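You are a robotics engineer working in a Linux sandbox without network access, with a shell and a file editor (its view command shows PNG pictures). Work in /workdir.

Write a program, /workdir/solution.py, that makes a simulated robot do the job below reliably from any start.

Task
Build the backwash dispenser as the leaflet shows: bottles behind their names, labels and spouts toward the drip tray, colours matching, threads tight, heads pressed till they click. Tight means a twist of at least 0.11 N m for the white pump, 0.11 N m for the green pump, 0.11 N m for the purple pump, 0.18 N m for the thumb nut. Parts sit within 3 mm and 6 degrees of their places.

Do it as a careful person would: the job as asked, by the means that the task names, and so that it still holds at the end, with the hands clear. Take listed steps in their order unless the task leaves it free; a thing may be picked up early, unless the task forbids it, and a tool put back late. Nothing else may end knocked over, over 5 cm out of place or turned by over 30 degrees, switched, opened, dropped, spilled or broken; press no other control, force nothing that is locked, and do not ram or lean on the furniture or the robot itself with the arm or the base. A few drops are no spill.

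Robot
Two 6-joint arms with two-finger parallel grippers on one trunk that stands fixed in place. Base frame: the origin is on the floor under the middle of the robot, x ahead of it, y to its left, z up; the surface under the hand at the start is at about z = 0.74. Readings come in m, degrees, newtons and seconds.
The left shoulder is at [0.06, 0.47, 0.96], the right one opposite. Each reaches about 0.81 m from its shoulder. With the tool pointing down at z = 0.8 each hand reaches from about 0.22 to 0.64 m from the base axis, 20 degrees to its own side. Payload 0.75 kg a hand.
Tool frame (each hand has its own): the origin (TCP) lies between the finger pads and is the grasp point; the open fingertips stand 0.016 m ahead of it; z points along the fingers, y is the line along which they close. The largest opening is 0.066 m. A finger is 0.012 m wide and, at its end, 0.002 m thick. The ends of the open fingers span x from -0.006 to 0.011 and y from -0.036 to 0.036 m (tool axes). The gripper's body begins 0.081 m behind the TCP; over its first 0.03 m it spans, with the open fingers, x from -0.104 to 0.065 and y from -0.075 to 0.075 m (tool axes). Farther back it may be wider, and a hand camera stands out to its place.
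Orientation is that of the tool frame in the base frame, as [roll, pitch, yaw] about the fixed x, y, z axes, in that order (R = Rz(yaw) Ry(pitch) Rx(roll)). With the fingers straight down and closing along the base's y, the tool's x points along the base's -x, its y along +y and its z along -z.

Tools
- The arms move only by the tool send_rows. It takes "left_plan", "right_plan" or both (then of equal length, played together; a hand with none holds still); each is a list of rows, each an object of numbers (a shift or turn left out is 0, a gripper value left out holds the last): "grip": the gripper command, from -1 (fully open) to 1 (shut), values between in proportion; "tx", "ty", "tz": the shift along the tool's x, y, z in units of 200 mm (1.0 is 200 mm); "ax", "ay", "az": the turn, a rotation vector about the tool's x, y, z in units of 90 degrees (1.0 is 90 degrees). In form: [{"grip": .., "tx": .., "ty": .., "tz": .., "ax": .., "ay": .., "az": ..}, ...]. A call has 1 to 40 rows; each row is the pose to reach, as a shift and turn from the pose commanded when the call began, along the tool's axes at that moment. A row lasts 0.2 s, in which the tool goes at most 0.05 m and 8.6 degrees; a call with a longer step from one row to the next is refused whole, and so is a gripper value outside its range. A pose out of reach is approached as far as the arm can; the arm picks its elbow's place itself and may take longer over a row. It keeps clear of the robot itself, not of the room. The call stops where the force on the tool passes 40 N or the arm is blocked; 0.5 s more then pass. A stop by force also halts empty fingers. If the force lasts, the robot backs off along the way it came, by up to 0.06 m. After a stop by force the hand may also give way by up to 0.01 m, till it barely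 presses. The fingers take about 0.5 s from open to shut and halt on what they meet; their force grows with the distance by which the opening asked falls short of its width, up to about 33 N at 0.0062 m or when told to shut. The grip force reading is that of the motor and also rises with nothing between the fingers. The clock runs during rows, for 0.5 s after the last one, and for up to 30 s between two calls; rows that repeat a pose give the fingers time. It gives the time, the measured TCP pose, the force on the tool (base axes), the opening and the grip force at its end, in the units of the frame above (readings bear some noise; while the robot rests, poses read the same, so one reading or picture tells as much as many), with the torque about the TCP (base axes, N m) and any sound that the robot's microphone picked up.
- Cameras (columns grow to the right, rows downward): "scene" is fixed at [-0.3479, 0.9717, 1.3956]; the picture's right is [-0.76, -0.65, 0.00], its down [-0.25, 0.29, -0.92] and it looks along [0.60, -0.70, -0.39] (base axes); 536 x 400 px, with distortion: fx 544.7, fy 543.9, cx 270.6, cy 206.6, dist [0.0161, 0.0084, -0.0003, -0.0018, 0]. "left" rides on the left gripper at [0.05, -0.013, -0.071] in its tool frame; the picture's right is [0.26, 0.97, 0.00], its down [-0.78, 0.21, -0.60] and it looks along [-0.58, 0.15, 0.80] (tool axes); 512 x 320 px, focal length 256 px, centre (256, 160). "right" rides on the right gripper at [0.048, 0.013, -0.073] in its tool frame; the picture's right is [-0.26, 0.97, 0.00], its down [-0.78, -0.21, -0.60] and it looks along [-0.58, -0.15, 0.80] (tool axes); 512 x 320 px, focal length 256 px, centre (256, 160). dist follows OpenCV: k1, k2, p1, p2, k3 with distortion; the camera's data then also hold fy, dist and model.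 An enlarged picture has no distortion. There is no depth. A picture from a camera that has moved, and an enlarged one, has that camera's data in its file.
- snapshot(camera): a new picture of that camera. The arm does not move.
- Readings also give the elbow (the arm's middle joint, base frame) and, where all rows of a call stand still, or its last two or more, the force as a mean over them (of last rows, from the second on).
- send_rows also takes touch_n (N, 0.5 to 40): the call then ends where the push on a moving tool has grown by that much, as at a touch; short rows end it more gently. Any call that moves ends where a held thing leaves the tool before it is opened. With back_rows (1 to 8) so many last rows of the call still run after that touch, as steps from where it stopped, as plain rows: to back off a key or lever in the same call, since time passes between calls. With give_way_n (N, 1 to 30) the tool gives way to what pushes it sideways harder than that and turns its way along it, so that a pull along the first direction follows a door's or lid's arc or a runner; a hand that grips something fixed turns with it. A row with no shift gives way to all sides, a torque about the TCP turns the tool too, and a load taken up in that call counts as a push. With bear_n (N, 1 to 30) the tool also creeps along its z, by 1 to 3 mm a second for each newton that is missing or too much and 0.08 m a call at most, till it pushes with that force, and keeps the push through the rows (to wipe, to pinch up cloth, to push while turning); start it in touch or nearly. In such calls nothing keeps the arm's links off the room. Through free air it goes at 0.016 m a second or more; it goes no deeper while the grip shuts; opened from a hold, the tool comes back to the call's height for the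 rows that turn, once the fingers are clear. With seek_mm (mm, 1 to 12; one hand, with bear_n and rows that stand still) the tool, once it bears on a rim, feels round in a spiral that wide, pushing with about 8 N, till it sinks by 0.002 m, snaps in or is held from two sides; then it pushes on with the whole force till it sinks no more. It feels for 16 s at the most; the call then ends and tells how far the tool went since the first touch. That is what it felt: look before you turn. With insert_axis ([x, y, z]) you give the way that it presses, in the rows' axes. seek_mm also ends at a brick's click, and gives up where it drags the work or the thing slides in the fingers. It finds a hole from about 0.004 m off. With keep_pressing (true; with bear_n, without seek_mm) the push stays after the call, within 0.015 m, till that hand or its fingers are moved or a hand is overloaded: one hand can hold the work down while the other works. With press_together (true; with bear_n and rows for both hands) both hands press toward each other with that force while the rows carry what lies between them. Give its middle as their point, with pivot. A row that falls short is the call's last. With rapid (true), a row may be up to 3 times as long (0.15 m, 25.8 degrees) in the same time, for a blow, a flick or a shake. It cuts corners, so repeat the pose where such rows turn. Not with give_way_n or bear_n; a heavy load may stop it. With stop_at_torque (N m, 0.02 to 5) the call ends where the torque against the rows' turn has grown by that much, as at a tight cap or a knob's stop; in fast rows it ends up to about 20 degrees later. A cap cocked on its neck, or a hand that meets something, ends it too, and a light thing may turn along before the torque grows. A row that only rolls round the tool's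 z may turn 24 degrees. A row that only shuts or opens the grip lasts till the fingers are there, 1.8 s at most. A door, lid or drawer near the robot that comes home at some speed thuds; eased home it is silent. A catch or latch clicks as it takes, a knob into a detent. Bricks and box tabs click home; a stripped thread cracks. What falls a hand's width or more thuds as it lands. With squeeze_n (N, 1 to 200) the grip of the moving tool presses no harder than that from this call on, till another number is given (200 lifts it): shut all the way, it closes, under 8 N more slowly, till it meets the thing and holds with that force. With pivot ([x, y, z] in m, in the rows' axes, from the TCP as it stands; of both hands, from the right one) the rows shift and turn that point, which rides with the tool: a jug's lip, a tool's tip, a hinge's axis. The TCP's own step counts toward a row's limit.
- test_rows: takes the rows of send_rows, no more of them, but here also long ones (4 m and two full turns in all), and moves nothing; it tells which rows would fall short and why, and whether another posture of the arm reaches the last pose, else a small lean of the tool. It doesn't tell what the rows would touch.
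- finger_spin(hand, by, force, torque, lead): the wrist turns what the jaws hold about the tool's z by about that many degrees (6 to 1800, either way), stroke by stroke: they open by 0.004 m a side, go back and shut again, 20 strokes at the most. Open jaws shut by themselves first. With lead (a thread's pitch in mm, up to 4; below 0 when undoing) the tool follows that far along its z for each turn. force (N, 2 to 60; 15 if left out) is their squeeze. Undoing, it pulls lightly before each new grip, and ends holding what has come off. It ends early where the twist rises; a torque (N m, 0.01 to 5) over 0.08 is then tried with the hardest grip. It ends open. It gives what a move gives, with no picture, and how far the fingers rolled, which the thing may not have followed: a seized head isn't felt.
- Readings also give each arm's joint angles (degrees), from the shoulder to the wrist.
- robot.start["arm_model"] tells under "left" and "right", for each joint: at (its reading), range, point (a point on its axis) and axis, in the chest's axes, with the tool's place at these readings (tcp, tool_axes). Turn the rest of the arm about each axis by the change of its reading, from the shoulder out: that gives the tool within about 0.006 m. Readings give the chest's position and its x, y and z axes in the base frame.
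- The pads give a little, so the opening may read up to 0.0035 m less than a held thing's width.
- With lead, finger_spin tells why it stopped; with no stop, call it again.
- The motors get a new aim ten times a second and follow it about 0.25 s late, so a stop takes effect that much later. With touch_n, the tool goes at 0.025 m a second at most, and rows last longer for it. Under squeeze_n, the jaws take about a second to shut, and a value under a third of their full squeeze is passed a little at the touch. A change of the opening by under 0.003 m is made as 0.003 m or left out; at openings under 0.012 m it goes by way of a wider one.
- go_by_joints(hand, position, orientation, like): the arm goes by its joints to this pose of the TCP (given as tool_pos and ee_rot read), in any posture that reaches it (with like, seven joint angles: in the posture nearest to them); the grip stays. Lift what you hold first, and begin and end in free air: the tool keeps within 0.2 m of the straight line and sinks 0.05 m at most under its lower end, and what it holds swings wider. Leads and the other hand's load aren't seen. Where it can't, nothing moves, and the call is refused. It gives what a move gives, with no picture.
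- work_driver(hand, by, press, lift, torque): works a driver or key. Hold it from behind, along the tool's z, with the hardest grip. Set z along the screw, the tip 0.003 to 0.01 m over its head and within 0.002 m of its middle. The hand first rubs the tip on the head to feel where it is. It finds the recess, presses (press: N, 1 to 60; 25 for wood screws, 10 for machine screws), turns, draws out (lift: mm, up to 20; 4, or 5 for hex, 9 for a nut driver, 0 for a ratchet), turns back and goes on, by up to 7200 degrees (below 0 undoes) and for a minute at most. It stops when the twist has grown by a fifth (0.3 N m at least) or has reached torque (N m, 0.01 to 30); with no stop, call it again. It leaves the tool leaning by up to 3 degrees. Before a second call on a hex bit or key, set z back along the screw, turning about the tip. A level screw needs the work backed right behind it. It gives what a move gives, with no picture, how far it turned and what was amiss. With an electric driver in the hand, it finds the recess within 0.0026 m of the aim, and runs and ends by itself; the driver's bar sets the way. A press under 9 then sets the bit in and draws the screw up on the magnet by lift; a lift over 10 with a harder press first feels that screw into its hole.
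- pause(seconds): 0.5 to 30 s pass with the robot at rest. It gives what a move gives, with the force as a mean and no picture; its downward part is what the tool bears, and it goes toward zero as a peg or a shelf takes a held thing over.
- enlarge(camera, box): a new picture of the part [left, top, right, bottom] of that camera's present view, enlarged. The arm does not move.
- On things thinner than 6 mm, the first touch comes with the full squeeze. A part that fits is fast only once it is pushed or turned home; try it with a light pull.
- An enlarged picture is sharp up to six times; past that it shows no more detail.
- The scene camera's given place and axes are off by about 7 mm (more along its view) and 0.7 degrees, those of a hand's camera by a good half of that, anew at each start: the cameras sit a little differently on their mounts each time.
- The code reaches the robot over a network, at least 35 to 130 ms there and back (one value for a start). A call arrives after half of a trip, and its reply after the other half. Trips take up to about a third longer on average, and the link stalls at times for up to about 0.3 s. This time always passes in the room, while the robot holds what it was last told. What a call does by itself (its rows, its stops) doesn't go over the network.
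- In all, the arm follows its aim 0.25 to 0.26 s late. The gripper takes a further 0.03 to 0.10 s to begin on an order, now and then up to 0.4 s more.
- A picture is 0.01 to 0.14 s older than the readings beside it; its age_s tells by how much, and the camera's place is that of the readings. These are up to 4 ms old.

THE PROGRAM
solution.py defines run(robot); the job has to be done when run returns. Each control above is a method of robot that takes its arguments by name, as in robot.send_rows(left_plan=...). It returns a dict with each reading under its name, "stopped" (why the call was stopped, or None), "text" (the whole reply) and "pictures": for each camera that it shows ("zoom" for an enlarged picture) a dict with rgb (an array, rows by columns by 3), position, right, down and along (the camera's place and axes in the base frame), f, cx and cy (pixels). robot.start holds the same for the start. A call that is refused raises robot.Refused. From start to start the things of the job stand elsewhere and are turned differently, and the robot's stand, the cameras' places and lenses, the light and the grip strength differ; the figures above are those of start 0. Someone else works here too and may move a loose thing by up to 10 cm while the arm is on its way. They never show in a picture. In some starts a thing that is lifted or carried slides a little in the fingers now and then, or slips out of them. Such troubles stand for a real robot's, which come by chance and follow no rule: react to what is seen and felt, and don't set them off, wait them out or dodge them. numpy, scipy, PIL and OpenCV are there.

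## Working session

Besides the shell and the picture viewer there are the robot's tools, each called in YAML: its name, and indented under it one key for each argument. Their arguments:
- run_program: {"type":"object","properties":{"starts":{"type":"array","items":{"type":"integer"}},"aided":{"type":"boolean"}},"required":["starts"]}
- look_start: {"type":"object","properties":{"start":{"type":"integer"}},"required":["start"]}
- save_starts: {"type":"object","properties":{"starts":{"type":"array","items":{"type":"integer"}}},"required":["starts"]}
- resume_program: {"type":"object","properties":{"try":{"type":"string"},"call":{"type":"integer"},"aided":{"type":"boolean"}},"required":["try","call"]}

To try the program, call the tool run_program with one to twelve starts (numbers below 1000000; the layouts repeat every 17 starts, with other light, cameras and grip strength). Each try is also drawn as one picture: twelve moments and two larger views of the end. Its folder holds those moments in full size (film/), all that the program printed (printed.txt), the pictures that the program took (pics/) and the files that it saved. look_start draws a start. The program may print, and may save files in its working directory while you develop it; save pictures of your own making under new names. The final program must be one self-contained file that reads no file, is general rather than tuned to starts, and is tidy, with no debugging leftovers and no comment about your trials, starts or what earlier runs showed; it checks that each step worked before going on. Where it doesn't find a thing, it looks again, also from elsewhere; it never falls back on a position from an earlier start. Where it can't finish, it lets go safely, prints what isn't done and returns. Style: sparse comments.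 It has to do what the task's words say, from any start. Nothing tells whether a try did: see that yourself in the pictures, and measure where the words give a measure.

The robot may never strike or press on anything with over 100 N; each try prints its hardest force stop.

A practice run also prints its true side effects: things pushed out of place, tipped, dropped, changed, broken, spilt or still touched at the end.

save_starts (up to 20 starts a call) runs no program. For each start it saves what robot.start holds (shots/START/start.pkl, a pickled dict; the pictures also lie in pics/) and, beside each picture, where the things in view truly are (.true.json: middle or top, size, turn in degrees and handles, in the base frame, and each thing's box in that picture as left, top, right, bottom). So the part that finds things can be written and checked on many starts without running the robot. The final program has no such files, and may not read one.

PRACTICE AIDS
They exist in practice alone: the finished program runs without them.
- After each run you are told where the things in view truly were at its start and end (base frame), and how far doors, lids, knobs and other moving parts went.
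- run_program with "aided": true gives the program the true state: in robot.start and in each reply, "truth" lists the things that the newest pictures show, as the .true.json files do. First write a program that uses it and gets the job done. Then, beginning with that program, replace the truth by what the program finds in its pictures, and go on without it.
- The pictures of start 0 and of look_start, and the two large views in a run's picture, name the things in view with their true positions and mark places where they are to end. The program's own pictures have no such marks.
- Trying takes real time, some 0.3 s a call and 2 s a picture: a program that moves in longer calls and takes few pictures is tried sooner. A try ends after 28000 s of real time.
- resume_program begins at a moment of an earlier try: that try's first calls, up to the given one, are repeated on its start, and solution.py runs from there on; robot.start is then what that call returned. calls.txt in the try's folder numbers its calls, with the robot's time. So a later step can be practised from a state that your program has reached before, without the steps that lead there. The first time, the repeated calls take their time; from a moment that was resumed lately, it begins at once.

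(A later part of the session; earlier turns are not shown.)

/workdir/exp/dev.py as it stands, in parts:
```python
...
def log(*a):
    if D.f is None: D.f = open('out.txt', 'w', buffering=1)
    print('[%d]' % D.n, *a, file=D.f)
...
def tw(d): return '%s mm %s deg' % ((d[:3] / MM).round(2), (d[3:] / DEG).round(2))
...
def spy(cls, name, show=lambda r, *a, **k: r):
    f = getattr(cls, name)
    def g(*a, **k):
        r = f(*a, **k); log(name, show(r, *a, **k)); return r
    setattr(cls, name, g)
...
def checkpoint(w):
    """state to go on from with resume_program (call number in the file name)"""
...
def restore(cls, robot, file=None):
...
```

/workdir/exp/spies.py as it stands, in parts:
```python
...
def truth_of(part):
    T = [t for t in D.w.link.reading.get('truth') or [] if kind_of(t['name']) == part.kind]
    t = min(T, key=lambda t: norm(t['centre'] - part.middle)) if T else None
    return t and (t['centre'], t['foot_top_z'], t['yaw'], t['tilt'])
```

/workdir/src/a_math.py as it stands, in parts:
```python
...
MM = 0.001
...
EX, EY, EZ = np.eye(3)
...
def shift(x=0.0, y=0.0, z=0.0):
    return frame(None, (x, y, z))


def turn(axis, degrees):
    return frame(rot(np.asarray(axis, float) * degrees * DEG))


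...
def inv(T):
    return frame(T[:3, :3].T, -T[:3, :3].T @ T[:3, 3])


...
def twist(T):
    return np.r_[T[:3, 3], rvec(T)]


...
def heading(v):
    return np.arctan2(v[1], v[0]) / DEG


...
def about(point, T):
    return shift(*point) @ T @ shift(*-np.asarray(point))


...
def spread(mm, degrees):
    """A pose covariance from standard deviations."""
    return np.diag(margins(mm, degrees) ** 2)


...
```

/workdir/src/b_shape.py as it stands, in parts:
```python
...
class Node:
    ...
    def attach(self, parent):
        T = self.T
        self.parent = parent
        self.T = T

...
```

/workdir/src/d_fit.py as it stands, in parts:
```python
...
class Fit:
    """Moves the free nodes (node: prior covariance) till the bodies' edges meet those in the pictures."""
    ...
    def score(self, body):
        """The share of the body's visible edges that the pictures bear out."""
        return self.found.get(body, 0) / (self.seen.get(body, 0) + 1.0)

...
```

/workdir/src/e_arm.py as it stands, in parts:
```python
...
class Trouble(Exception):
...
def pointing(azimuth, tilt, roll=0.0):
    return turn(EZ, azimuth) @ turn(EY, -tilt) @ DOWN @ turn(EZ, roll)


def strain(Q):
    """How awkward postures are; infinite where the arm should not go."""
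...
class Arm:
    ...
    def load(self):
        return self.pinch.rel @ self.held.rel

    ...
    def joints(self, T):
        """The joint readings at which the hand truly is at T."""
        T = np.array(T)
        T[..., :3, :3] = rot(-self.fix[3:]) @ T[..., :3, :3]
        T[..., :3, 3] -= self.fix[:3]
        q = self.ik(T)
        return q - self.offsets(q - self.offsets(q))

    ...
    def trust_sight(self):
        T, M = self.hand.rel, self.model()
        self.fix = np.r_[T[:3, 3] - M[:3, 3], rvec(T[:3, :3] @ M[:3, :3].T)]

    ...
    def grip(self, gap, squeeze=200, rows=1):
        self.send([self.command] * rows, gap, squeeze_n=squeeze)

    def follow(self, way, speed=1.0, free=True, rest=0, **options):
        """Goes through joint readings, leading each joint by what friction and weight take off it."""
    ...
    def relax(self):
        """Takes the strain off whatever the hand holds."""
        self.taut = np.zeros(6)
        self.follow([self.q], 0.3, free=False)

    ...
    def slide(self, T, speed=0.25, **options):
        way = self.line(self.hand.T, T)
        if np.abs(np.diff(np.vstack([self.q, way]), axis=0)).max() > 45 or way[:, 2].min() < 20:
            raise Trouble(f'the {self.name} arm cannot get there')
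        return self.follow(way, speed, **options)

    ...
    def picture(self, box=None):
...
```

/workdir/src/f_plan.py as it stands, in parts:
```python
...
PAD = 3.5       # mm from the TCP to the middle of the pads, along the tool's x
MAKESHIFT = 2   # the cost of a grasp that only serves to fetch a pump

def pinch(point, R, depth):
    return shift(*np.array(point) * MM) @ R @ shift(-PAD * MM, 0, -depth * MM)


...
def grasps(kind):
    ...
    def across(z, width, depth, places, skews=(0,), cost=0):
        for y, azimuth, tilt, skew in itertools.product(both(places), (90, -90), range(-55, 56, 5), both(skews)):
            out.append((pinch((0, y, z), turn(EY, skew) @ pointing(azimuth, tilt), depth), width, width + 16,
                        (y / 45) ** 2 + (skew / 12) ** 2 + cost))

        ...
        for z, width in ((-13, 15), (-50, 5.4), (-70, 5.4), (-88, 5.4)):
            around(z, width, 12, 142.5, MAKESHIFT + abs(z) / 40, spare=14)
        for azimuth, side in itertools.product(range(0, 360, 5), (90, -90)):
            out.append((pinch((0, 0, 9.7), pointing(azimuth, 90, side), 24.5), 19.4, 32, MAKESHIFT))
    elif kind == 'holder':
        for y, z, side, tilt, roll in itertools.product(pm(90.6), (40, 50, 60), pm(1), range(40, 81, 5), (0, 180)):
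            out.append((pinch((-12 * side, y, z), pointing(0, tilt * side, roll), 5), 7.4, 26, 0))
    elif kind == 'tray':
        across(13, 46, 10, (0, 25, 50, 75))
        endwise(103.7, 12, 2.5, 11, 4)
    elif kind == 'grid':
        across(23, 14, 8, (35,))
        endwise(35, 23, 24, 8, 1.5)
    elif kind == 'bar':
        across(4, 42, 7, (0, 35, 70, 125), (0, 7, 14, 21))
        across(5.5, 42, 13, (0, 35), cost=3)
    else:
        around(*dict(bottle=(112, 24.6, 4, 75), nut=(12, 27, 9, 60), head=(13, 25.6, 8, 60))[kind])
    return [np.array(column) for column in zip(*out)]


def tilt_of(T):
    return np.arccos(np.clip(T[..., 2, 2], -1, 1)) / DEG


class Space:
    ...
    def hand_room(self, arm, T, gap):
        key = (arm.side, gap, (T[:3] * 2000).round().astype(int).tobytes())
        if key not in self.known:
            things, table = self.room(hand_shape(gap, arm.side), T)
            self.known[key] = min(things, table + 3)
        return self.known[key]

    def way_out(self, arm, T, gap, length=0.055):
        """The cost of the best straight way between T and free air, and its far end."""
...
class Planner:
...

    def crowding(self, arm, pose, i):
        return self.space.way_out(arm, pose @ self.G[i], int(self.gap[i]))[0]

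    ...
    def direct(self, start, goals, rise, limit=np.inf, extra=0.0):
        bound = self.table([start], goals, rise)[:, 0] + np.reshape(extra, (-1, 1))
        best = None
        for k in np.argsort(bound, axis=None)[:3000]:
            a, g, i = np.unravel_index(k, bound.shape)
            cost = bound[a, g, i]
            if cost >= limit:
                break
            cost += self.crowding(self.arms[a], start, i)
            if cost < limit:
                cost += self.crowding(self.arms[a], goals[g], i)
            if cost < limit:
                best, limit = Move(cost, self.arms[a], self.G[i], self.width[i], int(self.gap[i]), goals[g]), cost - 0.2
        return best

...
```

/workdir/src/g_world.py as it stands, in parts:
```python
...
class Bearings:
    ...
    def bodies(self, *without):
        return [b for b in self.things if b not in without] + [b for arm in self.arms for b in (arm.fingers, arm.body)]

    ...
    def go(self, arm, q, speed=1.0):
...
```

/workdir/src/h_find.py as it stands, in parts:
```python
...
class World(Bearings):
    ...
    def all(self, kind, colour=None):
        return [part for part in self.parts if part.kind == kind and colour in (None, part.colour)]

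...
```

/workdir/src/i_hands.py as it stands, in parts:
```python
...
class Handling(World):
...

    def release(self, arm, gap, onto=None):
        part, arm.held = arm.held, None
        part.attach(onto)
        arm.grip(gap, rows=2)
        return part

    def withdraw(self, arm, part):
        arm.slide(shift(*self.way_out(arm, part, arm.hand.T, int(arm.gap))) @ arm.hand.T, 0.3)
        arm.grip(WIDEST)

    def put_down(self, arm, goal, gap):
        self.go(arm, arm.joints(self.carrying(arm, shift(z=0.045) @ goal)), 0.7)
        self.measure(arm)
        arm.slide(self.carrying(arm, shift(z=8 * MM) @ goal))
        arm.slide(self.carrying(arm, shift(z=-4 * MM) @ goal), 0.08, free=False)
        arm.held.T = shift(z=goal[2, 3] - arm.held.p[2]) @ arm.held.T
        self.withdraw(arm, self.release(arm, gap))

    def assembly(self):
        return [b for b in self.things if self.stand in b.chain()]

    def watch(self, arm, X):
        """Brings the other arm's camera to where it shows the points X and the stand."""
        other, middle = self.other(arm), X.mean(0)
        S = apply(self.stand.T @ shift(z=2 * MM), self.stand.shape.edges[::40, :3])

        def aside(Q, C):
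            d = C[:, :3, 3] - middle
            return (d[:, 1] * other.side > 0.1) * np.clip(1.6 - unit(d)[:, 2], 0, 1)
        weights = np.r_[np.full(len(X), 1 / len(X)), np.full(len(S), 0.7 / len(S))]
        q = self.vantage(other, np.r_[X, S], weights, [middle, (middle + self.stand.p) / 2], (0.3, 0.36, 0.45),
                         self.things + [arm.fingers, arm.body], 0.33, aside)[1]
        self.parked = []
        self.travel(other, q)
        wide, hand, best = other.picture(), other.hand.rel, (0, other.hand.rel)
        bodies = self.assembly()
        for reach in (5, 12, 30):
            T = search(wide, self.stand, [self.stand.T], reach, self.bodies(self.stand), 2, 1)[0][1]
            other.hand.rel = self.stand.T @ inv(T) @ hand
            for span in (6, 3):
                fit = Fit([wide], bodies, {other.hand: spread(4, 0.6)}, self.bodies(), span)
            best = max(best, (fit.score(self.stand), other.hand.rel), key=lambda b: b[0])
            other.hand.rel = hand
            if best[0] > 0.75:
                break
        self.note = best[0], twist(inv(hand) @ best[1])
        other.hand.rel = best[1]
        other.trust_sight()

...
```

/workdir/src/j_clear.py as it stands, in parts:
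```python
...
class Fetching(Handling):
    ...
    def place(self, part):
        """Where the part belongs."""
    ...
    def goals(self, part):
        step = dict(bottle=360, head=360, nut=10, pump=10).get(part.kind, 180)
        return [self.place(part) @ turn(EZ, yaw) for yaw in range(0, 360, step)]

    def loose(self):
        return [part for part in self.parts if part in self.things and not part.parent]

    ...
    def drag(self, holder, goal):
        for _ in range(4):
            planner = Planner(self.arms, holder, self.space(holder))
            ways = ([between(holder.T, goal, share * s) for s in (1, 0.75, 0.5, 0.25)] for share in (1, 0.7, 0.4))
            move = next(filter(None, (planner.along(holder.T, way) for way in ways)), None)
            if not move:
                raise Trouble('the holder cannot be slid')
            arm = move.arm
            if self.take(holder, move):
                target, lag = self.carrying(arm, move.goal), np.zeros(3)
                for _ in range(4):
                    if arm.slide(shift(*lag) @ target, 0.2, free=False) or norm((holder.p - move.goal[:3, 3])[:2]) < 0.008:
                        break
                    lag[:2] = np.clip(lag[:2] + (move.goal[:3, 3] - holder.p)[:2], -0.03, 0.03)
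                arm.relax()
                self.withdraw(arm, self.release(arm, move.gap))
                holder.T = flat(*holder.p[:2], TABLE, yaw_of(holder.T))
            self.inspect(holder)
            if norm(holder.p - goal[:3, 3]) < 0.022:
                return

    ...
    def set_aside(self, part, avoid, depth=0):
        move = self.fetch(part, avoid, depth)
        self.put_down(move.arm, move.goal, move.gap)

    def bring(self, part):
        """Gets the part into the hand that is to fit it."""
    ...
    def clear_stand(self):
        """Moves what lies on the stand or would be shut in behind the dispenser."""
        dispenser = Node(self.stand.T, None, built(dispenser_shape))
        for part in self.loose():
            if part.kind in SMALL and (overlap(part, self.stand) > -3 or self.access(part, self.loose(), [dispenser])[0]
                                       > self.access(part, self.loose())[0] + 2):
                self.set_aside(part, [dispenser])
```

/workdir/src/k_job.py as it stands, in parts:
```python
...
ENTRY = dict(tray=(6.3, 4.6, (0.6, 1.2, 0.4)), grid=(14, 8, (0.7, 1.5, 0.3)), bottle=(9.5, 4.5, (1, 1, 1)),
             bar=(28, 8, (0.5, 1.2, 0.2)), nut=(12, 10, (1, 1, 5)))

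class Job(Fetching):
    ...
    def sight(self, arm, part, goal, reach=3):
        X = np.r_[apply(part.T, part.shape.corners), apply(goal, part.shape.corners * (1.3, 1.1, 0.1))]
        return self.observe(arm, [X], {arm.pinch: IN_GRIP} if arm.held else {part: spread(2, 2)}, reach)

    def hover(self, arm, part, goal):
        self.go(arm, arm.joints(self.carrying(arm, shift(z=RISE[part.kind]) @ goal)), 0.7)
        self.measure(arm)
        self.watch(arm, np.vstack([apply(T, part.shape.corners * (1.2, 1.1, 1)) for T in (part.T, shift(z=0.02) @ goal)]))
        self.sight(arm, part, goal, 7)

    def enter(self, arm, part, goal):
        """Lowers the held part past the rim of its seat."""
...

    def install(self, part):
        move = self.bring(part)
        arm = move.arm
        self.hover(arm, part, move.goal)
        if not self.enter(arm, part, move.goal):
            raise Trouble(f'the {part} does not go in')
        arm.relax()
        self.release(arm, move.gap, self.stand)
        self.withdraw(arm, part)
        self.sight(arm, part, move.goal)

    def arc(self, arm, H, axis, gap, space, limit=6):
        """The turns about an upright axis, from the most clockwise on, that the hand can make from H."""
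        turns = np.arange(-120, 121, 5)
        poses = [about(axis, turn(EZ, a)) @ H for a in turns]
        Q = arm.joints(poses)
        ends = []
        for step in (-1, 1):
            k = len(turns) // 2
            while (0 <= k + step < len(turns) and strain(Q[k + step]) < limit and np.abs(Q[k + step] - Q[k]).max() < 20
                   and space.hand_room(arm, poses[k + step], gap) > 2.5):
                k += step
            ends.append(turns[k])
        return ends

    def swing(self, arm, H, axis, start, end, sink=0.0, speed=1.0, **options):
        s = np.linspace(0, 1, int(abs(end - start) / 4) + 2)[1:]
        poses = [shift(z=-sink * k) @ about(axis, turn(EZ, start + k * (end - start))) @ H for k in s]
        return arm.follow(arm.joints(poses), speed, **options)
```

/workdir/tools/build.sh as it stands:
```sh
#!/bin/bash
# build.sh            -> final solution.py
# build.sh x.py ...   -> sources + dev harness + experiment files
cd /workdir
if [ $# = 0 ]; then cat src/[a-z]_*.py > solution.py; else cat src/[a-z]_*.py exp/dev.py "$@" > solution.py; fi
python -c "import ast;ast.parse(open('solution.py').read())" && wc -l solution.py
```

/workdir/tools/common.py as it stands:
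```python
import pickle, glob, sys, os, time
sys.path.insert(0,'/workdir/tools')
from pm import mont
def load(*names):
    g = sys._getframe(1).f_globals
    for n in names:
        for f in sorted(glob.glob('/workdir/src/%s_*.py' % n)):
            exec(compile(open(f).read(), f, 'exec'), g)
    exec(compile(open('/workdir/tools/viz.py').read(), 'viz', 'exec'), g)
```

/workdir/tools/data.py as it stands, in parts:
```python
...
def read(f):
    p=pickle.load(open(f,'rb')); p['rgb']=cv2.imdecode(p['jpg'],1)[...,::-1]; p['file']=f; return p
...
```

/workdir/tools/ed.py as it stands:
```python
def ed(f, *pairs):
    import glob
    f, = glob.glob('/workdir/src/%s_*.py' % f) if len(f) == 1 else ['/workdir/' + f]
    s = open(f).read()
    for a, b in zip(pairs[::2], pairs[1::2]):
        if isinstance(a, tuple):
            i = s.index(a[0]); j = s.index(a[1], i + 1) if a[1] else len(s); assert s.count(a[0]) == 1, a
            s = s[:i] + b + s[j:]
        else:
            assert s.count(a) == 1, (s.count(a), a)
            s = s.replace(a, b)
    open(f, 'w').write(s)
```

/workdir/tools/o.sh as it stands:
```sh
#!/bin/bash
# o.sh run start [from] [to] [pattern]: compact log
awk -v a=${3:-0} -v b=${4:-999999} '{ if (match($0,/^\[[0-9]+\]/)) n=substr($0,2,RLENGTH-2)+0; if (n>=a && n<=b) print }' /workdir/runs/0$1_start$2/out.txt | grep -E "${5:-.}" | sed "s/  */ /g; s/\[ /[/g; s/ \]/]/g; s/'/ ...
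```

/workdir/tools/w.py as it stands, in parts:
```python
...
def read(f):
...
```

```bash
cd /workdir
PYTHONPATH=tools python - <<'E'
from ed import ed
ed('f', "across(4, 42, 7, (0, 35, 70, 125), (0, 7, 14, 21))", "across(4, 42, 6, (0, 35, 52), (0, 5, 10))",
 "across(5.5, 42, 13, (0, 35), cost=3)", "across(5.8, 42, 13, (0, 35, 52), cost=1)",
 "(skew / 12) ** 2", "(skew / 7) ** 2",
 '''    def crowding(self, arm, pose, i):
        return self.space.way_out(arm, pose @ self.G[i], int(self.gap[i]))[0]''',
 '''    def crowding(self, arm, pose, i, leaving=False):
        return self.space.way_out(arm, pose @ self.G[i], int(self.width[i] + LET_GO if leaving else self.gap[i]))[0]''',
 "cost += self.crowding(self.arms[a], goals[g], i)", "cost += self.crowding(self.arms[a], goals[g], i, True)",
 "MAKESHIFT = 2 ", "LET_GO = 9      # mm by which the fingers open to let go\nMAKESHIFT = 2 ",
 "        across(13, 46, 10, (0, 25, 50, 75))\n", "        across(13, 46, 10, (0, 25, 50, 75))\n        across(16, 46, 11, (0, 25), cost=1.5)\n")
ed('i', '''    def release(self, arm, gap, onto=None):
        part, arm.held = arm.held, None
        part.attach(onto)
        arm.grip(gap, rows=2)''', '''    def release(self, arm, onto=None):
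        part, arm.held = arm.held, None
        part.attach(onto)
        arm.grip(arm.width + 1 + LET_GO, rows=2)''',
 "def put_down(self, arm, goal, gap):", "def put_down(self, arm, goal):", "self.withdraw(arm, self.release(arm, gap))", "self.withdraw(arm, self.release(arm))",
 '''    def watch(self, arm, X):''', '''    def find_hand(self, arm, loose=(), reach=5):
        """Fits the hand, and the loose nodes, to what its own camera shows of the dispenser."""
        wide, free = arm.picture(), {arm.hand: spread(3, 0.3), **dict(loose)}
        priors = {node: node.rel for node in free}
        for span in (reach, 2.5):
            fit = Fit([wide], self.assembly(), free, self.bodies(), span, priors)
        self.note = twist(inv(priors[arm.hand]) @ arm.hand.rel)
        arm.trust_sight()
        return fit

    def reach_for(self, arm, part, H, gap):
        """Brings the empty hand to a part of the dispenser."""
        back = self.way_out(arm, part, H, gap)
        self.go(arm, arm.joints(shift(*back) @ H))
        self.find_hand(arm, reach=9)
        arm.slide(shift(*0.45 * back) @ H, gap=gap, rest=1)
        self.find_hand(arm)
        arm.slide(H, 0.15)

    def watch(self, arm, X):''')
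import re
s=open('src/j_clear.py').read().replace("self.put_down(move.arm, move.goal, move.gap)","self.put_down(move.arm, move.goal)").replace("self.release(arm, move.gap)","self.release(arm)"); open('src/j_clear.py','w').write(s)
s=open('src/k_job.py').read()
s=s[:s.index('    def install')].replace("nut=(12, 10, (1, 1, 5)))","nut=(12, 10, (1, 1, 5)), pump=(30, 12, (1, 1, 5)), head=(12, 9, (1, 1, 1)))\nTURNED = dict(nut=(12, 27, 9), pump=(12, 33.4, 8))")+'''    def install(self, part):
        move = self.bring(part)
        arm = move.arm
        self.hover(arm, part, move.goal)
        if not self.enter(arm, part, move.goal):
            raise Trouble(f'the {part} does not go in')
        if part.kind in TURNED:
            H = arm.hand.T
            self.swing(arm, shift(z=-2 * MM) @ H, part.p, 0, self.arc(arm, H, part, self.space(part, arm=arm), 4)[0], free=False)
        arm.relax()
        self.release(arm, self.stand)
        self.withdraw(arm, part)
        self.sight(arm, part, move.goal)

    def arc(self, arm, H, part, space, limit):
        """How far the hand can go round the part from H, clockwise and the other way."""
        turns = np.arange(-75, 76, 5)
        poses = [about(part.p, turn(EZ, a)) @ H for a in turns]
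        Q = arm.joints(poses)
        ends = []
        for step in (-1, 1):
            k = len(turns) // 2
            while (0 <= k + step < len(turns) and strain(Q[k + step]) < limit and np.abs(Q[k + step] - Q[k]).max() < 15
                   and space.hand_room(arm, poses[k + step], int(TURNED[part.kind][1] + LET_GO)) > 2.5):
                k += step
            ends.append(turns[k])
        return ends

    def swing(self, arm, H, axis, start, end, sink=0.0, speed=1.0, **options):
        s = np.linspace(0, 1, int(abs(end - start) / 4) + 2)[1:]
        poses = [shift(z=-sink * k) @ about(axis, turn(EZ, start + k * (end - start))) @ H for k in s]
        return arm.follow(arm.joints(poses), speed, **options)

    def wrench(self, part):
        """The arm, the grasp and the length of the best stroke for turning the part."""
        z, width, depth = TURNED[part.kind]
        space, best = self.space(part), (0, None, None, 0)
        for arm, lean, aside in itertools.product(self.arms, range(0, 76, 5), (-30, 0, 30)):
            G = pinch((0, 0, z), pointing(heading(part.p - arm.shoulder) + aside, lean), depth)
            H = shift(*self.place(part)[:3, 3]) @ G
            for limit in (1.5, 3, 5) if strain(arm.joints(H)) < 4 else ():
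                lo, hi = self.arc(arm, H, part, space, limit)
                merit = (hi - lo) ** 0.5 / (1 + (lean / 80) ** 2 + limit / 12)
                best = max(best, (merit, arm, turn(EZ, hi) @ G, hi - lo), key=lambda b: b[0])
        if best[3] < 15:
            raise Trouble(f'there is no room to turn the {part}')
        return best[1:]
'''
open('src/k_job.py','w').write(s)
E
cat >> exp/spies.py <<'E'
spy(Handling, 'find_hand', lambda f, w, arm, *a, **k: (tw(w.note), ' '.join('%s %.2f/%.0f' % (b.kind, f.score(b), s) for b, s in f.seen.items() if s > 8)))
spy(Job, 'wrench', lambda r, w, p: (p, r[0], 'lean %.0f' % (180 - tilt_of(r[1])), r[2], r[0].joints(shift(*p.p) @ r[1]).round(), r[0].joints(shift(*p.p) @ turn(EZ, -r[2]) @ r[1]).round()))
E
cat > exp/e12.py <<'E'
@guarded
def run(robot):
    w = restore(Job, robot)
    w.clear_stand()
    for kind in ('tray', 'grid', 'bottle', 'bar', 'nut', 'pump'):
        for p in w.all(kind):
            w.install(p); log('TRUTH', p, truth_of(p)); checkpoint(w)
E
tools/build.sh exp/spies.py exp/e12.py
```

```text
2302 solution.py
```

run_program:
  starts: [35,37,39]
  aided: true

```text
start 35: the program ran to its end; ended at 946 s after 688 calls; force stops 0; side effects: none; picture: runs/024_start35/film.png
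truly, at the start (base frame, m): shampoo refill bottle middle [0.517, 0.447, 0.802], turned -103.0 degrees; conditioner refill bottle middle [0.425, 0.418, 0.802], turned -135.0 degrees; toner refill bottle middle [0.468, 0.329, 0.802], turned -51.0 degrees; locking bar middle [0.606, 0.432, 0.758], turned -86.0 degrees; drip tray middle [0.444, -0.038, 0.749], turned -86.0 degrees; drip grid middle [0.394, 0.212, 0.755], turned -84.0 degrees; white pump middle [0.421, -0.257, 0.752], turned -41.0 degrees; white pump head middle [0.587, -0.234, 0.749], turned -75.0 degrees; green pump middle [0.442, 0.061, 0.761], turned -6.0 degrees; green pump head middle [0.568, -0.397, 0.749], turned 81.0 degrees; purple pump middle [0.742, -0.227, 0.759], turned -81.0 degrees; purple pump head middle [0.596, -0.179, 0.749], turned -99.0 degrees; thumb nut middle [0.469, -0.178, 0.748], turned 158.0 degrees; thumb nut middle [0.47, -0.368, 0.748], turned -144.0 degrees; dispenser stand middle [0.588, 0.102, 0.804], turned -88.0 degrees
truly, at the end (base frame, m): shampoo refill bottle middle [0.622, 0.173, 0.814], turned -88.0 degrees; conditioner refill bottle middle [0.625, 0.103, 0.814], turned -88.0 degrees; toner refill bottle middle [0.627, 0.033, 0.814], turned -88.0 degrees; locking bar middle [0.624, 0.103, 0.852], turned -88.0 degrees; drip tray middle [0.563, 0.1, 0.761], turned -87.0 degrees; drip grid middle [0.562, 0.1, 0.771], turned 93.0 degrees; white pump middle [0.622, 0.173, 0.839], turned 160.0 degrees; white pump head middle [0.587, -0.234, 0.749], turned -75.0 degrees; green pump middle [0.625, 0.103, 0.839], turned 159.0 degrees; green pump head middle [0.568, -0.397, 0.749], turned 81.0 degrees; purple pump middle [0.627, 0.033, 0.839], turned -117.0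 degrees; purple pump head middle [0.596, -0.179, 0.749], turned -99.0 degrees; thumb nut middle [0.619, 0.231, 0.87], turned 142.0 degrees; thumb nut middle [0.629, -0.024, 0.87], turned -53.0 degrees; dispenser stand middle [0.588, 0.102, 0.804], turned -88.0 degrees; pump holder middle [0.7, -0.18, 0.796], turned -85.0 degrees

start 37: the program ran to its end; ended at 515 s after 402 calls; force stops 0; side effects: none; picture: runs/024_start37/film.png
truly, at the start (base frame, m): shampoo refill bottle middle [0.472, 0.313, 0.802], turned -81.0 degrees; conditioner refill bottle middle [0.392, 0.344, 0.802], turned 121.0 degrees; toner refill bottle middle [0.409, 0.141, 0.802], turned -81.0 degrees; locking bar middle [0.576, 0.284, 0.758], turned -97.0 degrees; drip tray middle [0.391, -0.148, 0.749], turned -92.0 degrees; drip grid middle [0.285, -0.088, 0.755], turned 85.0 degrees; white pump middle [0.601, -0.5, 0.752], turned 1.0 degrees; white pump head middle [0.342, -0.294, 0.749], turned -98.0 degrees; green pump middle [0.339, -0.456, 0.752], turned -64.0 degrees; green pump head middle [0.465, -0.398, 0.749], turned -89.0 degrees; purple pump middle [0.276, -0.436, 0.755], turned 69.0 degrees; purple pump head middle [0.459, -0.288, 0.749], turned 60.0 degrees; thumb nut middle [0.269, -0.384, 0.748], turned -100.0 degrees; thumb nut middle [0.528, -0.492, 0.748], turned 112.0 degrees; pump holder middle [0.57, -0.333, 0.796], turned -93.0 degrees; dispenser stand middle [0.529, -0.031, 0.804], turned -93.0 degrees
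truly, at the end (base frame, m): shampoo refill bottle middle [0.569, 0.038, 0.814], turned -93.0 degrees; conditioner refill bottle middle [0.565, -0.032, 0.814], turned -92.0 degrees; toner refill bottle middle [0.562, -0.102, 0.814], turned -93.0 degrees; locking bar middle [0.565, -0.031, 0.852], turned -93.0 degrees; drip tray middle [0.505, -0.029, 0.761], turned 87.0 degrees; drip grid middle [0.505, -0.028, 0.771], turned -93.0 degrees; white pump middle [0.362, -0.097, 0.755], turned -62.0 degrees; white pump head middle [0.342, -0.294, 0.749], turned -98.0 degrees; green pump middle [0.339, -0.456, 0.752], turned -64.0 degrees; green pump head middle [0.465, -0.398, 0.749], turned -89.0 degrees; purple pump middle [0.276, -0.436, 0.755], turned 69.0 degrees; purple pump head middle [0.459, -0.288, 0.749], turned 60.0 degrees; thumb nut middle [0.269, -0.384, 0.748], turned -100.0 degrees; thumb nut middle [0.35, 0.019, 0.748], turned 108.0 degrees; dispenser stand middle [0.529, -0.031, 0.804], turned -93.0 degrees; bar rest middle [0.576, 0.284, 0.747], turned -97.0 degrees
<run_path>.Trouble: the nut cannot be picked up

start 39: the program ran to its end; ended at 718 s after 593 calls; force stops 0; side effects: none; picture: runs/024_start39/film.png
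truly, at the start (base frame, m): shampoo refill bottle middle [0.489, 0.361, 0.802], turned -104.0 degrees; conditioner refill bottle middle [0.412, 0.49, 0.802], turned -46.0 degrees; toner refill bottle middle [0.504, 0.281, 0.802], turned -77.0 degrees; locking bar middle [0.627, 0.368, 0.758], turned -90.0 degrees; drip tray middle [0.339, -0.11, 0.749], turned -80.0 degrees; drip grid middle [0.346, 0.184, 0.755], turned -99.0 degrees; white pump middle [0.656, -0.515, 0.755], turned -65.0 degrees; white pump head middle [0.414, -0.29, 0.749], turned -56.0 degrees; green pump middle [0.645, 0.09, 0.755], turned 112.0 degrees; green pump head middle [0.485, -0.429, 0.749], turned 4.0 degrees; purple pump middle [0.408, -0.001, 0.755], turned 93.0 degrees; purple pump head middle [0.553, -0.152, 0.749], turned -85.0 degrees; thumb nut middle [0.42, -0.209, 0.748], turned -56.0 degrees; thumb nut middle [0.364, -0.398, 0.748], turned 87.0 degrees; dispenser stand middle [0.537, 0.038, 0.804], turned -88.0 degrees; pump holder middle [0.627, -0.303, 0.796], turned -83.0 degrees
truly, at the end (base frame, m): shampoo refill bottle middle [0.574, 0.107, 0.814], turned -91.0 degrees; conditioner refill bottle middle [0.576, 0.036, 0.814], turned -89.0 degrees; toner refill bottle middle [0.577, -0.033, 0.814], turned -90.0 degrees; locking bar middle [0.575, 0.036, 0.852], turned -89.0 degrees; drip tray middle [0.515, 0.035, 0.761], turned -89.0 degrees; drip grid middle [0.515, 0.034, 0.771], turned -89.0 degrees; white pump middle [0.574, 0.107, 0.839], turned 127.0 degrees; white pump head middle [0.414, -0.29, 0.749], turned -56.0 degrees; green pump middle [0.576, 0.036, 0.839], turned 94.0 degrees; green pump head middle [0.485, -0.429, 0.749], turned 4.0 degrees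; purple pump middle [0.577, -0.033, 0.839], turned 172.0 degrees; purple pump head middle [0.553, -0.152, 0.749], turned -85.0 degrees; thumb nut middle [0.573, 0.165, 0.87], turned -25.0 degrees; thumb nut middle [0.578, -0.091, 0.87], turned -45.0 degrees; dispenser stand middle [0.539, 0.036, 0.804], turned -89.0 degrees; leaflet middle [0.821, 0.035, 0.873], turned -92.0 degrees
```

```bash
cd /workdir; W=150 tools/o.sh 24 35 250 999 'plan|sink|wiggle|TRUTH|\*|checkp|drag|False' | sed 's/grasp.*lean/lean/'
```

```text
[260] sink True [-0.6 0.4 0.3 0.2 -1.4 0.2] [9.8 -3.6 -2.8]
[260] sink True [-0.6 0.4 0.3 0.2 -1.4 0.2] [9.8 -3.6 -2.8]
[268] TRUTH bar ([0.623, 0.104, 0.852], [0.848, 0.856], -88.0, 0)
[268] checkpoint 268
[268] plan ==== nut right cost 0.6 relay lean 7/8 q [32. 43. 83. 10. 50. -50.] [49. 51. 66. 8. 57. -34.]
[286] plan ==== nut left cost 0.6 direct lean 22/23 q [-55. 55. 63. -3. 41. 16.] [-26. 42. 64. 8. 52. -11.]
[318] sink False [1.3 0.5 5.6 -0.1 -0.6 1.] [-2.5 2.8 11.2]
[324] sink False [1. 0.4 5.8 -0.1 -0.2 -0.2] [-2.9 3.7 5.3]
[335] TRUTH nut ([0.619, 0.231, 0.87], [0.862, 0.879], 142.0, 0)
[335] checkpoint 335
[335] plan ==== nut right cost 3.3 direct lean 52/52 q [34. 49. 90. -46. 76. 145.] [42. 55. 52. -35. 28. 49
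[366] sink False [0.8 -0.2 10.7 0.2 -0. 0.2] [-7.1 -5.9 9.9]
[367] wiggle (([0.2, -0.8, 6. , -0.4, -0.1, 0.2]), array([-1.7, -0.2, 5.8]))
[373] sink False [0.7 -0.3 5.7 0.1 -0.3 0.] [-10.3 -7.8 10.2]
[384] TRUTH nut ([0.629, -0.024, 0.87], [0.862, 0.879], -53.0, 0)
[384] checkpoint 384
[399] recheck (True, holder, False, [715.3 -339.7 739.9] yaw 5.8 tilt 0.0)
[414] recheck (True, holder, False, [720.7 -408.1 740.] yaw 5.9 tilt 0.1)
[414] drag ([720.7 -408.1 740.] yaw 5.9 tilt 0.1, [720.8 -407.4 739.9] yaw 4.6 tilt 0.0)
[419] recheck (False, purple pump, False, [737. -202.7 761.5] yaw 102.0 tilt 76.0)
[446] recheck (True, purple pump, False, [757.1 -422.6 762.1] yaw 114.0 tilt 75.8)
[446] plan None
[449] recheck (True, purple pump, False, [758.1 -422.2 761.1] yaw 113.9 tilt 75.7)
[463] recheck (True, holder, False, [709.4 -288.8 739.9] yaw 4.2 tilt 0.0)
[463] drag ([709.4 -288.8 739.9] yaw 4.2 tilt 0.0, [708.3 -288.8 739.8] yaw 5.9 tilt 0.1)
[467] recheck (False, purple pump, False, [776.8 -377.5 752.8] yaw 85.6 tilt 79.3)
[470] recheck (True, purple pump, False, [779.1 -377.3 753.] yaw 84.4 tilt 81.2)
[470] plan None
[492] recheck (True, holder, False, [697.6 -182. 739.9] yaw 5.7 tilt 0.0)
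[492] drag ([697.6 -182. 739.9] yaw 5.7 tilt 0.0, [702. -189.1 739.9] yaw 4.2 tilt 0.0)
[492] plan ==== purple pump right cost 11.6 relay lean 46/46 q [7. 63. 52. 2. 19. 15.] [63. 52. 74. -59. 44.
[510] recheck (True, purple pump, False, [448.1 -1.4 756.6] yaw 82.7 tilt 81.6)
[510] plan ==== purple pump left cost 2.5 direct lean 22/60 q [-47. 54. 64. -14. 47. 51.] [-46. 54. 60. 73. 25
[548] sink False [0.9 -0.4 8.9 0.2 -0.1 -0.7] [-2.4 3.9 8.3]
[554] sink False [0.5 -0.6 8.8 0.2 0.2 -0.6] [-0.6 1.1 6.9]
[565] TRUTH purple pump ([0.627, 0.033, 0.839], [0.77, 0.909], -117.0, 0)
[565] checkpoint 565
[565] plan ==== green pump left cost 1.9 direct lean 33/52 q [14. 41. 96. -2. 76. -11.] [-42. 47. 68. 62. 31
[601] sink False [0.7 0.1 8.8 0. -0.1 1.5] [-2.6 3.8 6.3]
[607] sink False [0.9 -0.1 8.8 0.1 0.2 1.6] [-2.8 3.5 7.]
[618] TRUTH green pump ([0.625, 0.103, 0.839], [0.77, 0.909], 159.0, 0)
[618] checkpoint 618
[618] plan ==== white pump right cost 1.8 relay lean 8/4 q [31. 32. 104. 13. 48. -113.] [49. 53. 62. 5. 62. -3
[634] plan ==== white pump left cost 1.7 direct lean 40/45 q [-47. 55. 69. -47. 41. 84.] [-38. 42. 74. 53. 37
[671] sink False [1.5 0.9 9.5 0.1 -0.1 -1.6] [-1.8 2.6 6.9]
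[677] sink False [1.6 0.2 9.1 -0. 0.5 -2.5] [1.3 0.2 7.4]
[688] TRUTH white pump ([0.622, 0.173, 0.839], [0.77, 0.909], 160.0, 0)
[688] checkpoint 688
```

```bash
cd /workdir && W=150 tools/o.sh 24 37 230 999 'plan|sink|wiggle|TRUTH|\*|False|recheck' | sed 's/grasp.*lean/lean/' | tail -25; echo; W=150 tools/o.sh 24 39 0 999 'plan|wiggle|\*|checkp' | sed 's/grasp.*lean/lean/; s/ q .*//' | cut -c1-70 | paste - - 
```

```text
[234] plan ==== bar right cost 5.0 direct lean 45/45 q [44. 44. 99. 89. 27. 61.] [27. 50. 60. 49. 54. 99.]
[274] sink True [0. 0.9 0.4 -0.5 -1.1 -0.1] [-3.2 -3.5 0.8]
[274] sink True [0. 0.9 0.4 -0.5 -1.1 -0.1] [-3.2 -3.5 0.8]
[284] TRUTH bar ([0.565, -0.031, 0.852], [0.848, 0.856], -93.0, 0)
[284] plan ==== white pump right cost 2.6 relay lean 10/11 q [-8. 46. 77. 12. 59. -10.] [59. 39. 90. -11. 42.
[300] plan ==== nut right cost 1.4 relay lean 7/8 q [-6. 41. 88. 9. 53. 62.] [58. 53. 63. 7. 57. 131.]
[315] plan ==== nut left cost 1.3 direct lean 30/30 q [-67. 43. 91. 44. 35. 94.] [-43. 46. 59. 23. 52. 131.]
[328] take (False, nut, gap 66.0 of 27.0, [13.17 -7.84 -87.64] mm [1.81 0.51 -1.23] deg)
[331] recheck (True, nut, False, [347.5 17.7 740.] yaw -3.3 tilt 0.1)
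[331] plan ==== nut left cost 1.3 direct lean 30/30 q [-67. 43. 91. 44. 35. 94.] [-43. 46. 59. 23. 52. 131.]
[343] take (False, nut, gap 65.7 of 27.0, [13.18 -7.88 -87.99] mm [1.9 0.72 -1.24] deg)
[346] recheck (True, nut, False, [346.8 16.8 740.] yaw -3.3 tilt 0.1)
[346] plan ==== nut left cost 1.3 direct lean 30/30 q [-67. 43. 91. 43. 35. 94.] [-43. 46. 59. 23. 52. 131.]
[358] take (False, nut, gap 66.0 of 27.0, [13.58 -9.01 -87.88] mm [2.05 0.62 -2.18] deg)
[361] recheck (False, nut, True, [347.3 17.4 739.9] yaw -3.3 tilt 0.1)
[367] recheck (True, nut, False, [347.3 17.6 740.] yaw 0.0 tilt 0.0)
[367] plan ==== nut left cost 1.3 direct lean 30/30 q [-46. 54. 68. -34. 64. -69.] [-43. 46. 59. 23. 52. 131
[379] take (False, nut, gap 66.0 of 27.0, [16.09 38.86 -80.05] mm [-2.82 0.43 -1.64] deg)
[382] recheck (False, nut, True, [347.1 17.3 740.] yaw 0.0 tilt 0.0)
[390] recheck (True, nut, False, [348.6 17.3 740.] yaw -0.0 tilt 0.0)
[390] plan ==== nut left cost 1.3 direct lean 30/30 q [-48. 43. 91. -44. 34. -93.] [-43. 46. 59. 23. 52. 131
[402] take (False, nut, gap 65.4 of 27.0, [5.98 17.01 -93.14] mm [0.22 -0.63 -3.94] deg)
 w.install(p); log(TRUTH, p, truth_of(p)); checkpoint(w)

[4] plan ==== green pump left cost 20.9 relay lean 49/50	[23] plan ==== tray left cost 5.1 direct lean 35/35
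[60] checkpoint 60	[60] plan ==== grid left cost 1.9 direct lean 20/20
[117] checkpoint 117	[117] plan ==== purple bottle left cost 3.7 direct lean 60/60
[158] checkpoint 158	[158] plan ==== white bottle left cost 0.7 direct lean 30/30
[197] checkpoint 197	[197] plan ==== green bottle left cost 4.1 direct lean 45/45
[240] checkpoint 240	[240] plan ==== bar left cost 8.6 direct lean 35/35
[291] checkpoint 291	[291] plan ==== nut right cost 1.0 relay lean 15/15
[307] plan ==== nut left cost 0.6 direct lean 14/15	[359] checkpoint 359
[359] plan ==== nut right cost 1.1 direct lean 30/30	[392] wiggle (([-0.9, 0.1, 6.9, -0.1, 0. , -0.]), array([-4.7, -2. , 4
[409] checkpoint 409	[409] plan ==== purple pump right cost 1.9 direct lean 26/60
[463] checkpoint 463	[463] plan ==== green pump left cost 1.9 direct lean 26/60
[469] plan ==== green pump left cost 1.8 direct lean 36/45	[521] checkpoint 521
[521] plan ==== white pump right cost 1.9 relay lean 11/11	[537] plan ==== white pump left cost 1.9 direct lean 34/52
[593] checkpoint 593	
```

```bash
cd /workdir && W=170 tools/o.sh 24 37 315 345; python - <<'E'
import pickle, numpy as np
np.set_printoptions(precision=2, suppress=True, linewidth=200)
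L=pickle.load(open('runs/024_start37/log.pkl','rb'))['calls']
for c in L:
    if 315<c['n']<329 and 'left' in c['cmd']:
        print(c['n'], len(c['cmd']['left']), c['cmd']['left'][-1]-c['q']['left'], c['left_tool_pos'], c['left_contact_force'], c['left_finger_gap'], c['left_grasp_force'])
E
ls runs/024_start37/p003[12]*; python tools/w.py 2 1 1.2 1 runs/024_start37/p0031[89]w.pkl runs/024_start37/p0032[01]w.pkl
```

```text
[315] plan ==== nut left cost 1.3 direct grasp [-7.4 1.3 18.] yaw -10.0 tilt 150.0 lean 30/30 q [-67. 43. 91. 44. 35. 94.] [-43. 46. 59. 23. 52. 131.]
[318] track (True, nut, 0.92 15, [1.08 -1.48 -0.] mm [0. -0. 0.] deg, [0. -0. -0.07] mm [-0. -0. -0.] deg)
[320] track (True, nut, 0.90 15, [-0.21 0.06 -0.01] mm [-0. 0. 0.] deg, [0.06 -0. -0.42] mm [0. 0.01 0.] deg)
[328] take (False, nut, gap 66.0 of 27.0, [13.17 -7.84 -87.64] mm [1.81 0.51 -1.23] deg)
[331] recheck (True, nut, False, [347.5 17.7 740.] yaw -3.3 tilt 0.1)
[331] plan ==== nut left cost 1.3 direct grasp [-7.4 1.3 18.] yaw -10.0 tilt 150.0 lean 30/30 q [-67. 43. 91. 44. 35. 94.] [-43. 46. 59. 23. 52. 131.]
[333] track (True, nut, 0.93 14, [0.2 -0.77 -0.01] mm [0. 0. -0.] deg, [0.04 -0.01 -0.3] mm [-0. 0. -0.] deg)
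[335] track (True, nut, 0.90 15, [-0.14 0.31 -0.01] mm [0. 0. 0.] deg, [0.07 0. -0.47] mm [-0.01 0.01 -0.] deg)
[343] take (False, nut, gap 65.7 of 27.0, [13.18 -7.88 -87.99] mm [1.9 0.72 -1.24] deg)
317 26 [-0.58 -0.04 -0.97  0.62 -0.37  0.63] [0.313, 0.0292, 0.7977] [-0.9, 4.7, 1.0] 0.066 0.1
319 4 [ 0.91  2.67 -2.89  1.65 -1.92  0.03] [0.3182, 0.0242, 0.7935] [-1.2, 4.1, 3.5] 0.045 0.1
321 9 [ 2.71  8.21 -6.44  3.61 -4.64 -1.  ] [0.3184, 0.024, 0.7932] [-1.2, 3.6, 3.6] 0.045 0.1
322 1 [ 4.61 10.53 -7.76  5.2  -7.19 -1.44] [0.3184, 0.024, 0.7932] [-1.6, 3.9, 3.3] 0.045 0.1
323 1 [ 4.63 10.66 -8.11  4.84 -6.84 -1.2 ] [0.3316, 0.0296, 0.7917] [-0.5, 1.0, 2.1] 0.045 0.0
324 1 [ 4.61 10.69 -8.15  5.24 -6.82 -1.43] [0.3333, 0.0304, 0.7912] [-2.0, 2.1, 0.8] 0.045 0.3
325 1 [ 4.61 10.6  -8.15  5.   -6.75 -1.38] [0.3336, 0.0303, 0.7907] [-2.4, 2.3, 1.8] 0.0 24.4
326 1 [ 4.56 10.57 -8.08  4.88 -6.7  -1.43] [0.3343, 0.03, 0.7909] [-0.8, 0.1, 2.1] 0.045 0.0
327 10 [ 4.29  7.68 -4.2   5.71 -9.3  -2.19] [0.3099, 0.0319, 0.8387] [0.5, -0.6, -2.4] 0.045 0.1
328 1 [ 4.26  7.94 -4.25  5.78 -9.04 -2.36] [0.31, 0.0309, 0.8407] [-0.3, -1.9, -2.1] 0.066 0.0
runs/024_start37/p00310w.pkl
runs/024_start37/p00318w.pkl
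runs/024_start37/p00320w.pkl
```

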